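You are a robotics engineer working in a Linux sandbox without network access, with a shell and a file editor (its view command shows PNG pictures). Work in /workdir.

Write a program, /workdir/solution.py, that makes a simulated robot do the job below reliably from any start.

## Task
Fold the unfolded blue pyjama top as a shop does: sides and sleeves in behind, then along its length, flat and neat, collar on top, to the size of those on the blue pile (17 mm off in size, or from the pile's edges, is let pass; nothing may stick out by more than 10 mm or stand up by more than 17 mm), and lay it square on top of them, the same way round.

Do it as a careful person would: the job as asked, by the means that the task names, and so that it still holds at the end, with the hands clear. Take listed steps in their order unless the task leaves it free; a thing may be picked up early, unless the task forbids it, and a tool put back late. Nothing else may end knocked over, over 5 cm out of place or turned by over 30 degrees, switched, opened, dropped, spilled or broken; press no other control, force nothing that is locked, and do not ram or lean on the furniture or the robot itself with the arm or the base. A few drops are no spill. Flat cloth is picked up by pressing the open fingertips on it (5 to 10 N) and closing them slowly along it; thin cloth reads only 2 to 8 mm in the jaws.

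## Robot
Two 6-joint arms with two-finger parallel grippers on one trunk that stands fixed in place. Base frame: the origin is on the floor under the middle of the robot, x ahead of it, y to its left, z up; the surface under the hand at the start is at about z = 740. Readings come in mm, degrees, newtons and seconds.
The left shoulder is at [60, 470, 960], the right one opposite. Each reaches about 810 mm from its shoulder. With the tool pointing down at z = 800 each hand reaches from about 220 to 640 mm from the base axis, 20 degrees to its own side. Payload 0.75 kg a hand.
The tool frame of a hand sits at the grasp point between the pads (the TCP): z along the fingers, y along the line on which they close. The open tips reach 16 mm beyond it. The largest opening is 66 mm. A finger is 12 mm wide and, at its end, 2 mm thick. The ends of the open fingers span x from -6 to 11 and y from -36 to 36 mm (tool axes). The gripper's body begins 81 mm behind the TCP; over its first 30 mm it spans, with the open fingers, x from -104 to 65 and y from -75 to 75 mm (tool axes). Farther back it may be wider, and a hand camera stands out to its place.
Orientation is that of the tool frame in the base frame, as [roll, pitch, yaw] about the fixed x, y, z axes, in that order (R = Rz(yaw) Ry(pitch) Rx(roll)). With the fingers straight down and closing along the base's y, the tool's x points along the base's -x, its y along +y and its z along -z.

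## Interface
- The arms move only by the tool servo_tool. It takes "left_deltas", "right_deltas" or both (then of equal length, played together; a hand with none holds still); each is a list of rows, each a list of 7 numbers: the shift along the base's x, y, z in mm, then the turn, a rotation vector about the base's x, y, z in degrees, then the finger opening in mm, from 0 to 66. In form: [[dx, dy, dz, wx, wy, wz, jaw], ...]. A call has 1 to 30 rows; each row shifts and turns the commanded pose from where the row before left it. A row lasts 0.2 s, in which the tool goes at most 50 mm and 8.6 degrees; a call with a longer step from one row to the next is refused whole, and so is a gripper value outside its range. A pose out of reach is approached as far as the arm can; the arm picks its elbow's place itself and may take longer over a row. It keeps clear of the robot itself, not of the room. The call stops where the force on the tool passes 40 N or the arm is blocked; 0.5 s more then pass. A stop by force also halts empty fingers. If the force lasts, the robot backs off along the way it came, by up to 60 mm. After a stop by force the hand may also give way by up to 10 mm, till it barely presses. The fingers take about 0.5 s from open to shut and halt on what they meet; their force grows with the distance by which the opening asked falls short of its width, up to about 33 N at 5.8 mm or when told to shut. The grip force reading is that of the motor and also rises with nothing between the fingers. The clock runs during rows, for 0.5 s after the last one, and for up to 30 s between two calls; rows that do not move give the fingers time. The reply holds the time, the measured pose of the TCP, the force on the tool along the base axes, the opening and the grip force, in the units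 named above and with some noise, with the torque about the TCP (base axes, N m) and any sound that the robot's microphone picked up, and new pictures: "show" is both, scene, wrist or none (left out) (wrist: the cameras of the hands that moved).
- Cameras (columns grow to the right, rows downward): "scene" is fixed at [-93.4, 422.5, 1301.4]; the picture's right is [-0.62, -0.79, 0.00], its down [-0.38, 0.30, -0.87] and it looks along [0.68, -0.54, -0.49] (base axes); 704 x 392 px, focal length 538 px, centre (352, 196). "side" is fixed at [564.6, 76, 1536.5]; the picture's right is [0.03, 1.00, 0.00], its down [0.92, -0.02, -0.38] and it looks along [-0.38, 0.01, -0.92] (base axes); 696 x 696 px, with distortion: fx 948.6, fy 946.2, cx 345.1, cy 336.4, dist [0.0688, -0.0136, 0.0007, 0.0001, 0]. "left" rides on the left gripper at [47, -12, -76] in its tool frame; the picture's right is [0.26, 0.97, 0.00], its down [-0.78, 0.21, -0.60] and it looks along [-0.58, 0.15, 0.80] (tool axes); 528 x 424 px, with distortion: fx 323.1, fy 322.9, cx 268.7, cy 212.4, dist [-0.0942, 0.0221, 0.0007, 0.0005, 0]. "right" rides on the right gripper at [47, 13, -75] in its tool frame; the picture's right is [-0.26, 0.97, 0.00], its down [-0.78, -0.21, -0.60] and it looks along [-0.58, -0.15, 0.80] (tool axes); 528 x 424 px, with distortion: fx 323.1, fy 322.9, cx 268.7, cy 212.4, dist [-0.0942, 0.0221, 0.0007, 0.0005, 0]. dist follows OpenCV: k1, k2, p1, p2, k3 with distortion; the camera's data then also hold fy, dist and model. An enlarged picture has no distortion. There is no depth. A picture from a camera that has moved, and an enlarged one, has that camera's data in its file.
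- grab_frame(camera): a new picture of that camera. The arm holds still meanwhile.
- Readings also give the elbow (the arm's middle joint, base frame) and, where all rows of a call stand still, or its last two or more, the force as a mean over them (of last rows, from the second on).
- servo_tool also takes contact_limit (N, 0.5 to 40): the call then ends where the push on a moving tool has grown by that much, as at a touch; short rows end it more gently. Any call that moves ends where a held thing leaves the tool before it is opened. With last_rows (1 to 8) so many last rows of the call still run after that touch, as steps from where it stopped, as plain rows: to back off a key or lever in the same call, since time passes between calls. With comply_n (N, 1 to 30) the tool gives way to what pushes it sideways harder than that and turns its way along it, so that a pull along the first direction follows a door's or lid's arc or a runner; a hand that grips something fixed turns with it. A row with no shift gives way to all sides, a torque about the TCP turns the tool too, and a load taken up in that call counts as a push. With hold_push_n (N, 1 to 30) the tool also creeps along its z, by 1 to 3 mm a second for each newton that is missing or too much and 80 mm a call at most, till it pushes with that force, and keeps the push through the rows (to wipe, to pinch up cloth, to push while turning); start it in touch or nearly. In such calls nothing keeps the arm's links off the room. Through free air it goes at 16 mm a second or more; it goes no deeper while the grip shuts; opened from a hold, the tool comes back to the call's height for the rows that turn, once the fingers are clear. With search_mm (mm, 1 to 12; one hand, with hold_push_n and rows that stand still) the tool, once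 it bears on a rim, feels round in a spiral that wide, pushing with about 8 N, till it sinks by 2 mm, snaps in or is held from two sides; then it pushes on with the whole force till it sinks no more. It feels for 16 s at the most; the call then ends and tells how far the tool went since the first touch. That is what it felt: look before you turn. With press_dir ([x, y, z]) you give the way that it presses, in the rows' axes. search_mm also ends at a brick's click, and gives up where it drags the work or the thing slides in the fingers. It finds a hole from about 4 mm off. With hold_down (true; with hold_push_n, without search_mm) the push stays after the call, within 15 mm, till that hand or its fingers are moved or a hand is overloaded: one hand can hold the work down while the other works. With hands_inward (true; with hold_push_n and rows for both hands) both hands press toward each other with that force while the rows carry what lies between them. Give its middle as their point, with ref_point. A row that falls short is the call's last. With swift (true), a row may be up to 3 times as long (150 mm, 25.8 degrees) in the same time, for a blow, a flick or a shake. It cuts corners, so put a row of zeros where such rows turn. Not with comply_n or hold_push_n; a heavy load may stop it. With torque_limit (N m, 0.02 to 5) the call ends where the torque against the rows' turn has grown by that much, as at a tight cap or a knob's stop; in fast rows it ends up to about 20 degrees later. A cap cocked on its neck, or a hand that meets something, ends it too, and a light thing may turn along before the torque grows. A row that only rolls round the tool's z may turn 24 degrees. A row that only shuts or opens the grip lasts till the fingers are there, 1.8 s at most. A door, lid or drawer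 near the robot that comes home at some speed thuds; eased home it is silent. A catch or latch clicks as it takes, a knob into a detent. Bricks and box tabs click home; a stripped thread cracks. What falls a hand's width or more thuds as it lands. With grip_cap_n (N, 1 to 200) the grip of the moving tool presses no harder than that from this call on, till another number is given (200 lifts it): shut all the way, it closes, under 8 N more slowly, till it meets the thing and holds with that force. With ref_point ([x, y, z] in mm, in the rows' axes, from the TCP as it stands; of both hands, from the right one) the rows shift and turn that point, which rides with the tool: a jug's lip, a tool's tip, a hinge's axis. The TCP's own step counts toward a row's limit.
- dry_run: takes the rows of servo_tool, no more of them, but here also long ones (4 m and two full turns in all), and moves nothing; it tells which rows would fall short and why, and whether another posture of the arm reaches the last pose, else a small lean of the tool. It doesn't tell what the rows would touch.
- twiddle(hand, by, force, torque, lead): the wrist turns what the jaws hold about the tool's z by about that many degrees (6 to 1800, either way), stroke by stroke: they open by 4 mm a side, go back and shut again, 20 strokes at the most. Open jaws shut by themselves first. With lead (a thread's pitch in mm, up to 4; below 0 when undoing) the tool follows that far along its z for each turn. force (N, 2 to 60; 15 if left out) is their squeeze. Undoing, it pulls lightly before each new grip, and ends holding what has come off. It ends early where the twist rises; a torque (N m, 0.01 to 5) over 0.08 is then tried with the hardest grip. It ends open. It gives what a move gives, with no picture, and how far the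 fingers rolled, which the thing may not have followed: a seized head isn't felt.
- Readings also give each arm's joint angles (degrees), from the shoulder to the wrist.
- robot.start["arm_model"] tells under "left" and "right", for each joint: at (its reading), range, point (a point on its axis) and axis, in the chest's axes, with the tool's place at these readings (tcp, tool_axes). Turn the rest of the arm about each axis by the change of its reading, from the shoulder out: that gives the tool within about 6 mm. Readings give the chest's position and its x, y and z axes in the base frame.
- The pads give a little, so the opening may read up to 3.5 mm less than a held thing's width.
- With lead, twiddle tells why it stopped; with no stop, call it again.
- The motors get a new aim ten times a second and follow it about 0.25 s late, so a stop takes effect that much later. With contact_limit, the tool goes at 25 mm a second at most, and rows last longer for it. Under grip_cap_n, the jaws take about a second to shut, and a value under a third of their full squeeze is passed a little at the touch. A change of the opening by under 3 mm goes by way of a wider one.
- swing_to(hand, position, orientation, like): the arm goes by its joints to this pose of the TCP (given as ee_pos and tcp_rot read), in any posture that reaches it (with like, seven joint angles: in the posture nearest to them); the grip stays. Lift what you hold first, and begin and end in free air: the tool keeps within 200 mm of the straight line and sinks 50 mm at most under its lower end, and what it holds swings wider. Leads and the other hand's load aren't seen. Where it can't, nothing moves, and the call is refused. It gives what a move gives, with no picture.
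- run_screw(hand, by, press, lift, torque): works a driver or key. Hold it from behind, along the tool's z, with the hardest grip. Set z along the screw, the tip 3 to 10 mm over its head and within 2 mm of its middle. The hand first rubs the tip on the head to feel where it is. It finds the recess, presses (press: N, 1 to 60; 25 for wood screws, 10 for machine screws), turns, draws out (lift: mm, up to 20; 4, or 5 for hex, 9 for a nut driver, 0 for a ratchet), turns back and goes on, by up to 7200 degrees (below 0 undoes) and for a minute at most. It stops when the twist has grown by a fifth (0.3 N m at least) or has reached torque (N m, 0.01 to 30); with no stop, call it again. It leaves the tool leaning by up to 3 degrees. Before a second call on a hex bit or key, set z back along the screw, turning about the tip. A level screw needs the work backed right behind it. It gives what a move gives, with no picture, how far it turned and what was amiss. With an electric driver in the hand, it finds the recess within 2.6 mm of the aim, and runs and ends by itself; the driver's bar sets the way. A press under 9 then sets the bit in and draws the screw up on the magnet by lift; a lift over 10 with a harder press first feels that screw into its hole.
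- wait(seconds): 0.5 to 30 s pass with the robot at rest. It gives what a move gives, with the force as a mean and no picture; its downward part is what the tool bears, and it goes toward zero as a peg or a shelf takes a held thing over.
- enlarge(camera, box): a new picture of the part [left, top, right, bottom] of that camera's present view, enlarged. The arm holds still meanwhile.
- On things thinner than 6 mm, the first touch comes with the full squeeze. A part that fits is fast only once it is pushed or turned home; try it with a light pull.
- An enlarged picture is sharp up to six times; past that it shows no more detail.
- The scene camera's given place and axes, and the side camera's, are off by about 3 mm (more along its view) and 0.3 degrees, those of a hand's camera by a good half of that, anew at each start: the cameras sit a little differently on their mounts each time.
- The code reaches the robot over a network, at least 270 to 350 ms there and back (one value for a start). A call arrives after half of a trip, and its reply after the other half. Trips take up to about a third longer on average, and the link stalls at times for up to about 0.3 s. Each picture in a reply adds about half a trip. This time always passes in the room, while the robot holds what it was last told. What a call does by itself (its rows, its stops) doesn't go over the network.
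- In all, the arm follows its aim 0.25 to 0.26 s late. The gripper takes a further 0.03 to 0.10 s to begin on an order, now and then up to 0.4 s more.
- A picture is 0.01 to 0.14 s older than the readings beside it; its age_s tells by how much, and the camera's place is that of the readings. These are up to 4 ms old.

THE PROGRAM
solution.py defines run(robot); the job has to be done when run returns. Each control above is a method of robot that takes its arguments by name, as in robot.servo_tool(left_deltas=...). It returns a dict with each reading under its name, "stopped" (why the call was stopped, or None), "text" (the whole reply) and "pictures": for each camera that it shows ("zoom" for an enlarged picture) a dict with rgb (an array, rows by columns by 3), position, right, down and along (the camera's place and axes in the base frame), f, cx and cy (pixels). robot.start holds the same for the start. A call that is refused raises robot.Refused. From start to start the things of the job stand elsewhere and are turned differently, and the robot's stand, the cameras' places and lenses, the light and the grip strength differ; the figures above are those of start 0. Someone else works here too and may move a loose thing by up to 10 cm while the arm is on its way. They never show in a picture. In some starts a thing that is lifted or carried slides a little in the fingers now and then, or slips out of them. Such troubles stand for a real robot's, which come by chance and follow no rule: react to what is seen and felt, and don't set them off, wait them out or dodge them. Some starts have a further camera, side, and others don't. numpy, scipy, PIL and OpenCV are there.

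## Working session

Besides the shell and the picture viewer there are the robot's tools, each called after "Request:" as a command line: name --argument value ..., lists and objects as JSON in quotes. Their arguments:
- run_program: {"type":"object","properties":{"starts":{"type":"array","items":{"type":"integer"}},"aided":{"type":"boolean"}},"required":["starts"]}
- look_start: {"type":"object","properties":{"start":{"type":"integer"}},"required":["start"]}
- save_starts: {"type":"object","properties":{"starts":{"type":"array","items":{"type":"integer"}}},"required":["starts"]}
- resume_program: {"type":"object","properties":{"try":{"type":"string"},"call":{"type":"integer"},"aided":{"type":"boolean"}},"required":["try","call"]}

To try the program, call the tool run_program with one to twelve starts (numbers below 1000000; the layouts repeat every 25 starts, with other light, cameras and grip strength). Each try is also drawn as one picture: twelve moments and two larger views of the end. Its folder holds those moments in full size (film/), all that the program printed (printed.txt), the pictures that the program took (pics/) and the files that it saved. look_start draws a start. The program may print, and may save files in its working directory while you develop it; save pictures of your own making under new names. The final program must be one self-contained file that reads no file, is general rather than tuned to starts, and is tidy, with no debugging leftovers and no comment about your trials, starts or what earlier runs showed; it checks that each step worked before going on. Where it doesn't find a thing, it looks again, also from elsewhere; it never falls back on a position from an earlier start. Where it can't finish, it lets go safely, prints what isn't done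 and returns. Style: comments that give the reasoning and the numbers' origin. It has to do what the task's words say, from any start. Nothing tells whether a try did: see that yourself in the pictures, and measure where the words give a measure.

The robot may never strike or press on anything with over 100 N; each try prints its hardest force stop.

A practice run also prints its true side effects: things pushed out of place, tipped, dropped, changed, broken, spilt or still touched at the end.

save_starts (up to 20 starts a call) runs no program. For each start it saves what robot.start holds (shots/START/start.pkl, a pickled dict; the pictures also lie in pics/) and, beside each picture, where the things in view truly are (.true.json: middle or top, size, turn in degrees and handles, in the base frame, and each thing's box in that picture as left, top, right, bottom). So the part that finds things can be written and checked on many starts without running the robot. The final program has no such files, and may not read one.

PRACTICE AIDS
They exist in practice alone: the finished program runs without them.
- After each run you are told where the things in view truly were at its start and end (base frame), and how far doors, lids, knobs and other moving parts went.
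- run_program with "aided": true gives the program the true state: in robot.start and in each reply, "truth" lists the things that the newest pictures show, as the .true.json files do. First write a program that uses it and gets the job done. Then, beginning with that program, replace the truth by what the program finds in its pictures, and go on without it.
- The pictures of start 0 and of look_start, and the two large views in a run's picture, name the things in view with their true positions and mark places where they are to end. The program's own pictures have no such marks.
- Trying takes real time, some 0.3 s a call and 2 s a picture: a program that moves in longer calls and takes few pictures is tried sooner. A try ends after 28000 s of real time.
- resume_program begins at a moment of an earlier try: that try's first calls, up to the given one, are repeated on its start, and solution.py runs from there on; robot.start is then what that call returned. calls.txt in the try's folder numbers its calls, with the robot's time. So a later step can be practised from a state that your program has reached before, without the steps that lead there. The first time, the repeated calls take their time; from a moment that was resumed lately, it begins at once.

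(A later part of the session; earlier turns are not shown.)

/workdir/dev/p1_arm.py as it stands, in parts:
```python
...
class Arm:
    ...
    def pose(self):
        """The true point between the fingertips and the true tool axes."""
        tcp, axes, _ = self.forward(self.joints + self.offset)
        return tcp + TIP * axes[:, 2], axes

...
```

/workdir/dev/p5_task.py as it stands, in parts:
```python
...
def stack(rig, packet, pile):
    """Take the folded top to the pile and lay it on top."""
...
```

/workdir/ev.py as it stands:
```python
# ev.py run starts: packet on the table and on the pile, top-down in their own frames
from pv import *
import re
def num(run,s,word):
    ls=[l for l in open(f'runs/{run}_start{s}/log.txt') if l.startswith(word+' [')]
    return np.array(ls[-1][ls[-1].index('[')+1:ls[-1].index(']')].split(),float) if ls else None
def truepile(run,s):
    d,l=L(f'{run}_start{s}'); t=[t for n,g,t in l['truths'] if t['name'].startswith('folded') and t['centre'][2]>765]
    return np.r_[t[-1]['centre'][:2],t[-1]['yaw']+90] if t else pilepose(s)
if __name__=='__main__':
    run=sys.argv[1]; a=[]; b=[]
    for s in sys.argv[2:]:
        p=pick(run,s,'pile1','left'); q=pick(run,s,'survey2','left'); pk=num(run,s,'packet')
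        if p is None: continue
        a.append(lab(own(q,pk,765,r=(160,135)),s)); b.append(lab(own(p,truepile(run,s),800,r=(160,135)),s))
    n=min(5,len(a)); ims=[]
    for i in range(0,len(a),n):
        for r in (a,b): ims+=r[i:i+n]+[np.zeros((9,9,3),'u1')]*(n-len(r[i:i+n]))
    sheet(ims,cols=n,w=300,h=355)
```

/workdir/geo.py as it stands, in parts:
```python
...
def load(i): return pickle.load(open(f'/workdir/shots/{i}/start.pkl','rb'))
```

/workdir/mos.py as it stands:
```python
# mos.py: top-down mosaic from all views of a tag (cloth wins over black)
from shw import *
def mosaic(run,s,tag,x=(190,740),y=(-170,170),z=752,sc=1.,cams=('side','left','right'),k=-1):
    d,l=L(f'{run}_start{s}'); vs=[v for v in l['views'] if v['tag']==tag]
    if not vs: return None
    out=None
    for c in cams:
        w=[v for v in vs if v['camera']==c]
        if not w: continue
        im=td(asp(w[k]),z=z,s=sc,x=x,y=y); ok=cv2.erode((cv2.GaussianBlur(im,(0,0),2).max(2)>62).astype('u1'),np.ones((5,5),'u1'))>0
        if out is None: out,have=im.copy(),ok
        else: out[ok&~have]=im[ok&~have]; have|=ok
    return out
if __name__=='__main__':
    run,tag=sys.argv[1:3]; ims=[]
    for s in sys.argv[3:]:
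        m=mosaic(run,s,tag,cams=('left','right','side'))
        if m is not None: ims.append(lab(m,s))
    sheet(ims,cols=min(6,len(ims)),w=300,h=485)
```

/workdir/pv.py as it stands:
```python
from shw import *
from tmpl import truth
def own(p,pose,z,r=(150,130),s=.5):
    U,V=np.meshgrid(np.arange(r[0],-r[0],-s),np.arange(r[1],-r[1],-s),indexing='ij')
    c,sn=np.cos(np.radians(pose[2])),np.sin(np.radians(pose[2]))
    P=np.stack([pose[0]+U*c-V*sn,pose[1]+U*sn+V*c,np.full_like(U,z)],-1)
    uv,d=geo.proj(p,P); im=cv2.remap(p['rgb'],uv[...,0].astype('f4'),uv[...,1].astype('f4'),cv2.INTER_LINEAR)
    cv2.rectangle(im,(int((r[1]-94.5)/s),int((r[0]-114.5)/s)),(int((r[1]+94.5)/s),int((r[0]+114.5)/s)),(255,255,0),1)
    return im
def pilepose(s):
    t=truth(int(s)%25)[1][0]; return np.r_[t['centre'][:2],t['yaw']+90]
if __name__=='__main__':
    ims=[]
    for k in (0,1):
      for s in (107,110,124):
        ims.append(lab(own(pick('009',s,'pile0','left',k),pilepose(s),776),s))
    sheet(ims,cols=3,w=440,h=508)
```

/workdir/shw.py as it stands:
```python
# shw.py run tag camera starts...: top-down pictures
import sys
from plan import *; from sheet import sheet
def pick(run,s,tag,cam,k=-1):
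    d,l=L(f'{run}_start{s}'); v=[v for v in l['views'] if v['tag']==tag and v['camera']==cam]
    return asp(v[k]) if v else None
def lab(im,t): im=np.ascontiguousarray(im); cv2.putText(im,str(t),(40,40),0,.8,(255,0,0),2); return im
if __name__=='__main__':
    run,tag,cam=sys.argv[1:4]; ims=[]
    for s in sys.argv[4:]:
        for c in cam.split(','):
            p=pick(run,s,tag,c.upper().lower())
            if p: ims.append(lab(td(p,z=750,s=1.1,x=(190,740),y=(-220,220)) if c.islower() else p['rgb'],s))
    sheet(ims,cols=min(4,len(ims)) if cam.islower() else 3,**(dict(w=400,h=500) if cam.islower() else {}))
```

View /workdir/pics/a.png

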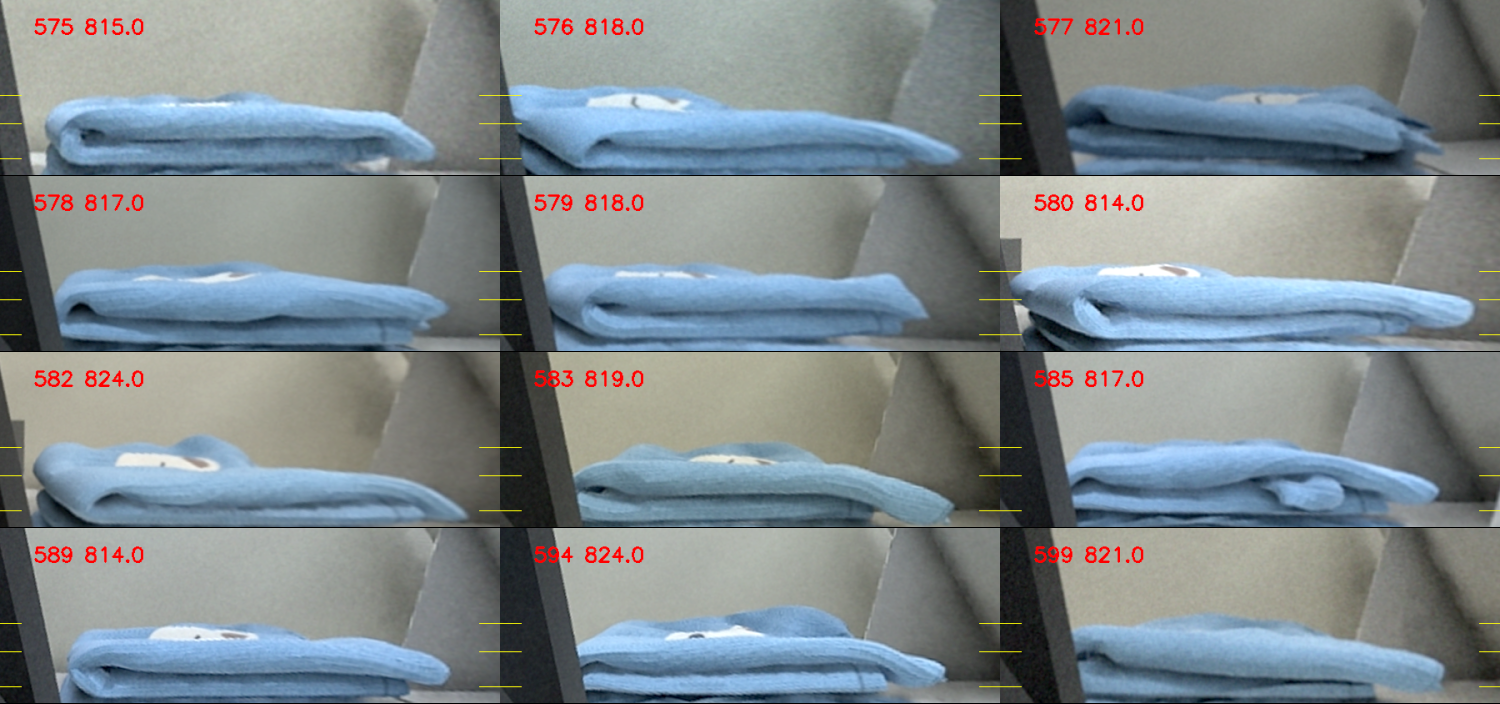

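```bash
cd /workdir && cat > fin.py <<'E'
# fin.py run: final truth in the pile's frame
from ev import *
import glob
np.set_printoptions(precision=0,suppress=True,linewidth=220)
def fr(p,pose):
    c,s=np.cos(np.radians(pose[2])),np.sin(np.radians(pose[2])); p=np.array(p,float); d=p[...,:2]-pose[:2]
    return np.stack([d[...,0]*c+d[...,1]*s,-d[...,0]*s+d[...,1]*c],-1).round().astype(int)
if __name__=='__main__':
  run=sys.argv[1]
  for d in sorted(glob.glob(f'runs/{run}_start*')):
    s=d.split('start')[1]; l=pickle.load(open(d+'/log.pkl','rb')); pl=truepile(run,s); T={}
    for n,g,t in l['truths']:
        if t['name'].startswith('unf') and 'own_corners' in t: T[g]=t; last=t
    t=last; oc=fr(t['own_corners'],pl); nk=fr(t['neck'],pl)
    print(s,'cor',*fr(t['corners'],pl),'hem',*oc[:2],'tips',*oc[2:],'nk',nk,'shear',nk[1]-oc[:2,1].mean(),'z',*[f"{T[k]['top_z']-(740 if k[0]=='s' else 782):.0f}" for k in T if k in('survey2a','survey2','pile1') or k[:2]=='t_'][:],f"{t['top_z']-782:.0f}")
E
python3 fin.py 022 | sed -e 's/\[ */[/g' -e 's/  */ /g'
```

```text
575 cor [-112 -86] [94 -95] [97 88] [-105 90] hem [65 81] [62 -74] tips [30 46] [53 37] nk [106 -8] shear -11.5 z 39 36 40 34 33 33
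576 cor [-108 -83] [100 -86] [95 98] [-94 98] hem [63 90] [71 -63] tips [15 50] [35 93] nk [107 2] shear -11.5 z 42 42 44 38 36 36
577 cor [90 -96] [100 83] [-94 96] [-117 -67] hem [59 78] [56 -68] tips [36 47] [36 4] nk [102 -6] shear -11.0 z 39 38 41 39 39 39
578 cor [-117 -89] [89 -100] [94 89] [-100 98] hem [72 79] [66 -82] tips [25 12] [46 -25] nk [97 -6] shear -4.5 z 39 37 44 35 35 35
579 cor [-96 -82] [105 -74] [96 107] [-98 84] hem [69 88] [78 -61] tips [36 55] [37 97] nk [111 9] shear -4.5 z 44 39 45 37 36 36
580 cor [-122 -78] [91 -80] [77 103] [-116 97] hem [51 78] [49 -67] tips [14 56] [41 86] nk [90 5] shear -0.5 z 40 39 39 32 32 32
582 cor [-110 -93] [101 -84] [73 107] [-107 83] hem [53 89] [68 -67] tips [13 50] [12 106] nk [102 12] shear 1.0 z 52 50 50 45 42 42
583 cor [117 -89] [100 94] [-94 83] [-102 -81] hem [55 82] [65 -69] tips [47 50] [33 104] nk [113 -4] shear -10.5 z 42 42 49 40 37 37
585 cor [-108 -88] [101 -92] [97 97] [-98 96] hem [69 85] [67 -72] tips [45 -101] [31 103] nk [105 3] shear -3.5 z 43 37 45 35 35 35
589 cor [-102 -84] [106 -82] [100 92] [-97 91] hem [72 87] [78 -64] tips [25 52] [33 92] nk [113 -3] shear -14.5 z 42 40 42 33 32 32
594 cor [101 -91] [99 80] [-99 96] [-112 -88] hem [62 87] [65 -74] tips [28 52] [67 5] nk [108 3] shear -3.5 z 39 38 47 43 42 42
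599 cor [95 -106] [106 88] [-84 100] [-113 -75] hem [67 74] [54 -78] tips [41 25] [40 101] nk [107 -8] shear -6.0 z 42 41 46 38 39 39
```

```bash
cd /workdir && cat > tips.py <<'E'
from fin import *
run=sys.argv[1]
for s in sys.argv[2:]:
    d,l=L(f'{run}_start{s}'); st=num(run,s,'strip'); T={}
    for n,g,t in l['truths']:
        if t['name'].startswith('unf') and 'own_corners' in t: T[g]=t
    o=s
    for g in ('survey1','raise','flip','lay','open2','survey2a','hang','pile3'):
        if g in T:
            oc=np.array(T[g]['own_corners']); pose=truepile(run,s) if g=='pile3' else st
            o+=f" {g[:7]} "+''.join(str([*fr(p,pose).tolist(),int(p[2]-740)]).replace(' ','') for p in oc[2:])
    print(o)
E
python3 tips.py 022 575 576 577 578 579 580 582 583 585 589 594 599 | cut -c1-260; python3 mos.py 022 survey1 575 576 578 582 585 594
```

```text
575 survey1 [-359,67,12][-366,-41,14] raise [-474,66,103][-472,-43,106] flip [-219,47,16][-192,36,5] lay [-219,47,16][-192,36,5] open2 [-219,47,19][-192,36,5] survey2 [-218,48,19][-192,36,5] hang [-219,13,75][-196,14,49] pile3 [30,46,58][53,37,47]
576 survey1 [-356,60,9][-365,-54,12] raise [-477,59,103][-472,-56,110] flip [-244,35,21][-214,68,21] lay [-243,36,21][-214,70,12] open2 [-243,36,21][-214,69,17] survey2 [-243,35,22][-214,69,21] hang [-242,2,81][-225,23,110] pile3 [15,50,58][35,93,63]
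577 survey1 [-378,44,8][-367,-62,18] raise [-488,48,108][-469,-59,115] flip [-214,32,24][-200,-12,5] lay [-214,31,20][-200,-12,5] open2 [-213,30,22][-200,-12,5] survey2 [-212,30,25][-200,-12,5] hang [-213,-8,77][-212,-17,22] pile3 [36,47,60][36,4,46]
578 survey1 [-354,41,20][-356,-65,17] raise [-468,46,104][-463,-61,107] flip [-229,19,9][-202,-25,15] lay [-229,20,9][-201,-24,14] open2 [-229,19,9][-201,-24,14] survey2 [-229,19,9][-201,-25,14] hang [-232,14,51][-203,-16,20] pile3 [25,12,51][46,-25,54]
579 survey1 [-354,60,13][-360,-57,14] raise [-471,59,108][-462,-54,115] flip [-223,44,22][-214,82,15] lay [-222,44,22][-214,82,14] open2 [-221,43,24][-214,83,16] survey2 [-220,43,24][-214,83,16] hang [-220,10,83][-221,35,100] pile3 [36,55,60][37,97,56]
580 survey1 [-378,60,11][-375,-40,13] raise [-489,63,111][-482,-38,110] flip [-238,69,27][-205,91,21] lay [-235,70,25][-204,92,12] open2 [-235,70,27][-204,93,12] survey2 [-234,68,29][-204,92,16] hang [-231,35,75][-207,65,79] pile3 [14,56,65][41,86,57]
582 survey1 [-360,64,10][-366,-66,17] raise [-483,61,99][-469,-58,111] flip [-238,40,17][-225,89,16] lay [-238,40,15][-226,89,16] open2 [-238,40,16][-226,90,16] survey2 [-235,38,19][-226,89,14] hang [-236,10,74][-234,28,93] pile3 [13,50,59][12,106,51]
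583 survey1 [-358,58,11][-368,-55,12] raise [-475,55,102][-459,-49,126] flip [-197,31,26][-199,78,22] lay [-198,32,16][-203,79,17] open2 [-196,30,25][-202,79,22] survey2 [-194,29,25][-202,79,23] hang [-193,-7,91][-207,25,110] pile3 [47,50,62][33,104,61]
585 survey1 [-371,42,9][-364,-52,14] raise [-479,43,107][-470,-54,103] flip [-195,-95,17][-214,84,14] lay [-204,-96,8][-216,81,12] open2 [-202,-97,16][-214,83,14] survey2 [-202,-98,17][-214,84,13] hang [-202,-96,12][-222,40,110] pile3 [45,-101,52][31,103,54]
589 survey1 [-352,67,10][-361,-53,12] raise [-472,63,102][-464,-57,113] flip [-234,42,23][-218,76,16] lay [-233,43,22][-217,78,12] open2 [-233,42,25][-218,77,17] survey2 [-233,42,24][-217,77,19] hang [-223,9,80][-220,28,105] pile3 [25,52,62][33,92,56]
594 survey1 [-368,50,10][-359,-56,15] raise [-475,59,103][-466,-48,104] flip [-222,58,18][-181,-2,5] lay [-223,56,17][-181,-2,5] open2 [-222,57,18][-181,-2,5] survey2 [-220,56,20][-181,-2,5] hang [-219,24,75][-180,3,18] pile3 [28,52,55][67,5,48]
599 survey1 [-367,60,10][-370,-45,15] raise [-479,52,106][-471,-45,114] flip [-218,38,18][-211,99,10] lay [-220,38,17][-212,99,10] open2 [-219,38,19][-212,100,10] survey2 [-218,38,19][-212,100,10] hang [-212,11,71][-218,50,93] pile3 [41,25,48][40,101,45]
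```

View /workdir/pics/a.png

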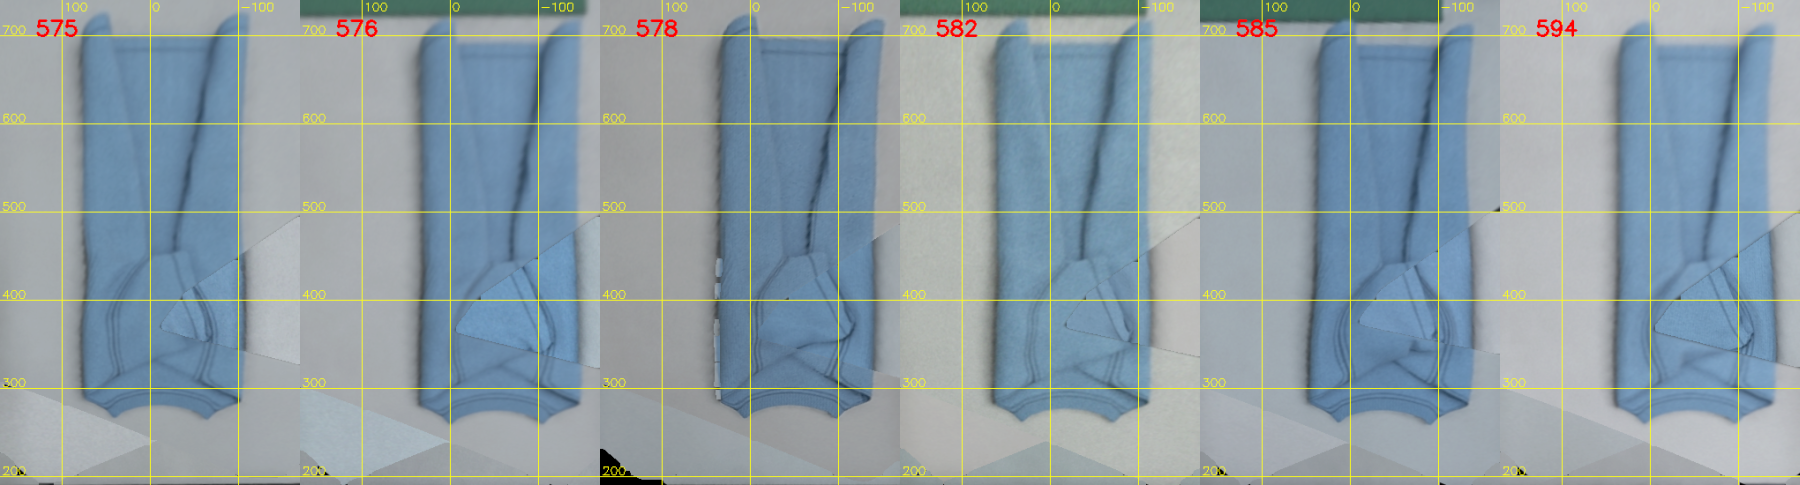

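```bash
cd /workdir && cat > tips2.py <<'E'
from fin import *
for run in sys.argv[1:]:
  o=run
  for d in sorted(glob.glob(f'runs/{run}_start*')):
    s=d.split('start')[1]
    try: l=pickle.load(open(d+'/log.pkl','rb')); st=num(run,s,'strip')
    except Exception: continue
    T={g:t for n,g,t in l['truths'] if t['name'].startswith('unf') and 'own_corners' in t}
    if st is None or 'survey2' not in T: continue
    oc=fr(T['survey2']['own_corners'],st); o+=f" {s}:{oc[2,1]},{oc[3,1]}"
  print(o)
E
python3 tips2.py 012 013 014 015 016 017 018 019 020 021; for r in 015 016 017 018 019 020; do f=$(ls runs/${r}_start*/solution.py | head -1); echo == $r; grep -A4 "^VAR=" $f | cut -c1-420 | grep -v "^def\|globals\|^$"; done; sed -n '/def fold_lengthwise/,/def /p' dev_020/p5_task.py | grep -n "flip" -A8 | head -30; grep -n "FLIP\|SWIFT" dev_020/p5_task.py | head
```

```text
012
013
014
015 216:-48,104 224:-59,64
016
017 300:-83,33 301:-101,90 302:17,-15 307:54,76 310:14,42 314:28,76 318:39,75 323:33,49 324:-33,18
018 400:31,-14 401:27,34 402:-44,84 407:62,47 408:42,-8 412:54,69 414:-49,51 416:55,2 419:71,79 420:53,41
019 500:48,77 501:-60,24 502:-21,19 507:21,62 508:14,28 510:-63,76 512:-50,57 514:15,17 516:-88,83 519:55,70 520:26,39 523:-58,12
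020 525:26,52 526:46,53 527:40,58 528:-58,3 530:-17,24 531:-41,45 533:-2,16 534:41,76 536:-68,39 538:46,77 540:-34,81 542:34,-47
021 552:41,34 553:34,77 555:53,85 556:38,7 558:48,63 566:37,81
== 015
VAR={207:dict(),
 218:dict(LOW,R=180),
 224:dict(LOW,sweep=.9,cu=10),
 201:dict(th=(112,80,48),R=205,cu=10),
 210:dict(H=125,back=80,th=(105,60),R=185,cu=-10),
== 016
== 017
VAR={307:dict(T10,fold=True),
 318:dict(T0,fold=True,fbite=22,flean=8),
 324:dict(fold=True,fu=145,fH2=215),
 301:dict(T10,fold=True,fbite=38,fu=105),
 310:dict(fold=True,fz=80,fend=-20),
== 018
VAR={400:dict(),
 401:dict(SWEEP=(30,0,38),CARRY_WAY=P1),
 402:dict(SWEEP=(30,0,26),CARRY_WAY=P3),
 407:dict(SWEEP=(45,0,32),CARRY_U=22,SLEEVE_BITE=34),
 408:dict(SWEEP=(30,14,32),CARRY_WAY=P1,CARRY_U=22,SLEEVE_BITE=34),
== 019
VAR={500:dict(),
 501:dict(CARRY_BACK=25),
 502:dict(CARRY_U=0,CARRY_BACK=5),
 507:dict(CARRY_WAY=LOW),
 508:dict(CARRY_BITE=32),
== 020
VAR={525:dict(TREAT='pso'),
 526:dict(TREAT='osc',END_LEAN=38),
 527:dict(TREAT='sci',END_Z=54),
 528:dict(TREAT='ipc',CARRY_BITE=30),
 530:dict(TREAT='cso',CARRY_BITE=30,LAY_SHIFT=-10),
```

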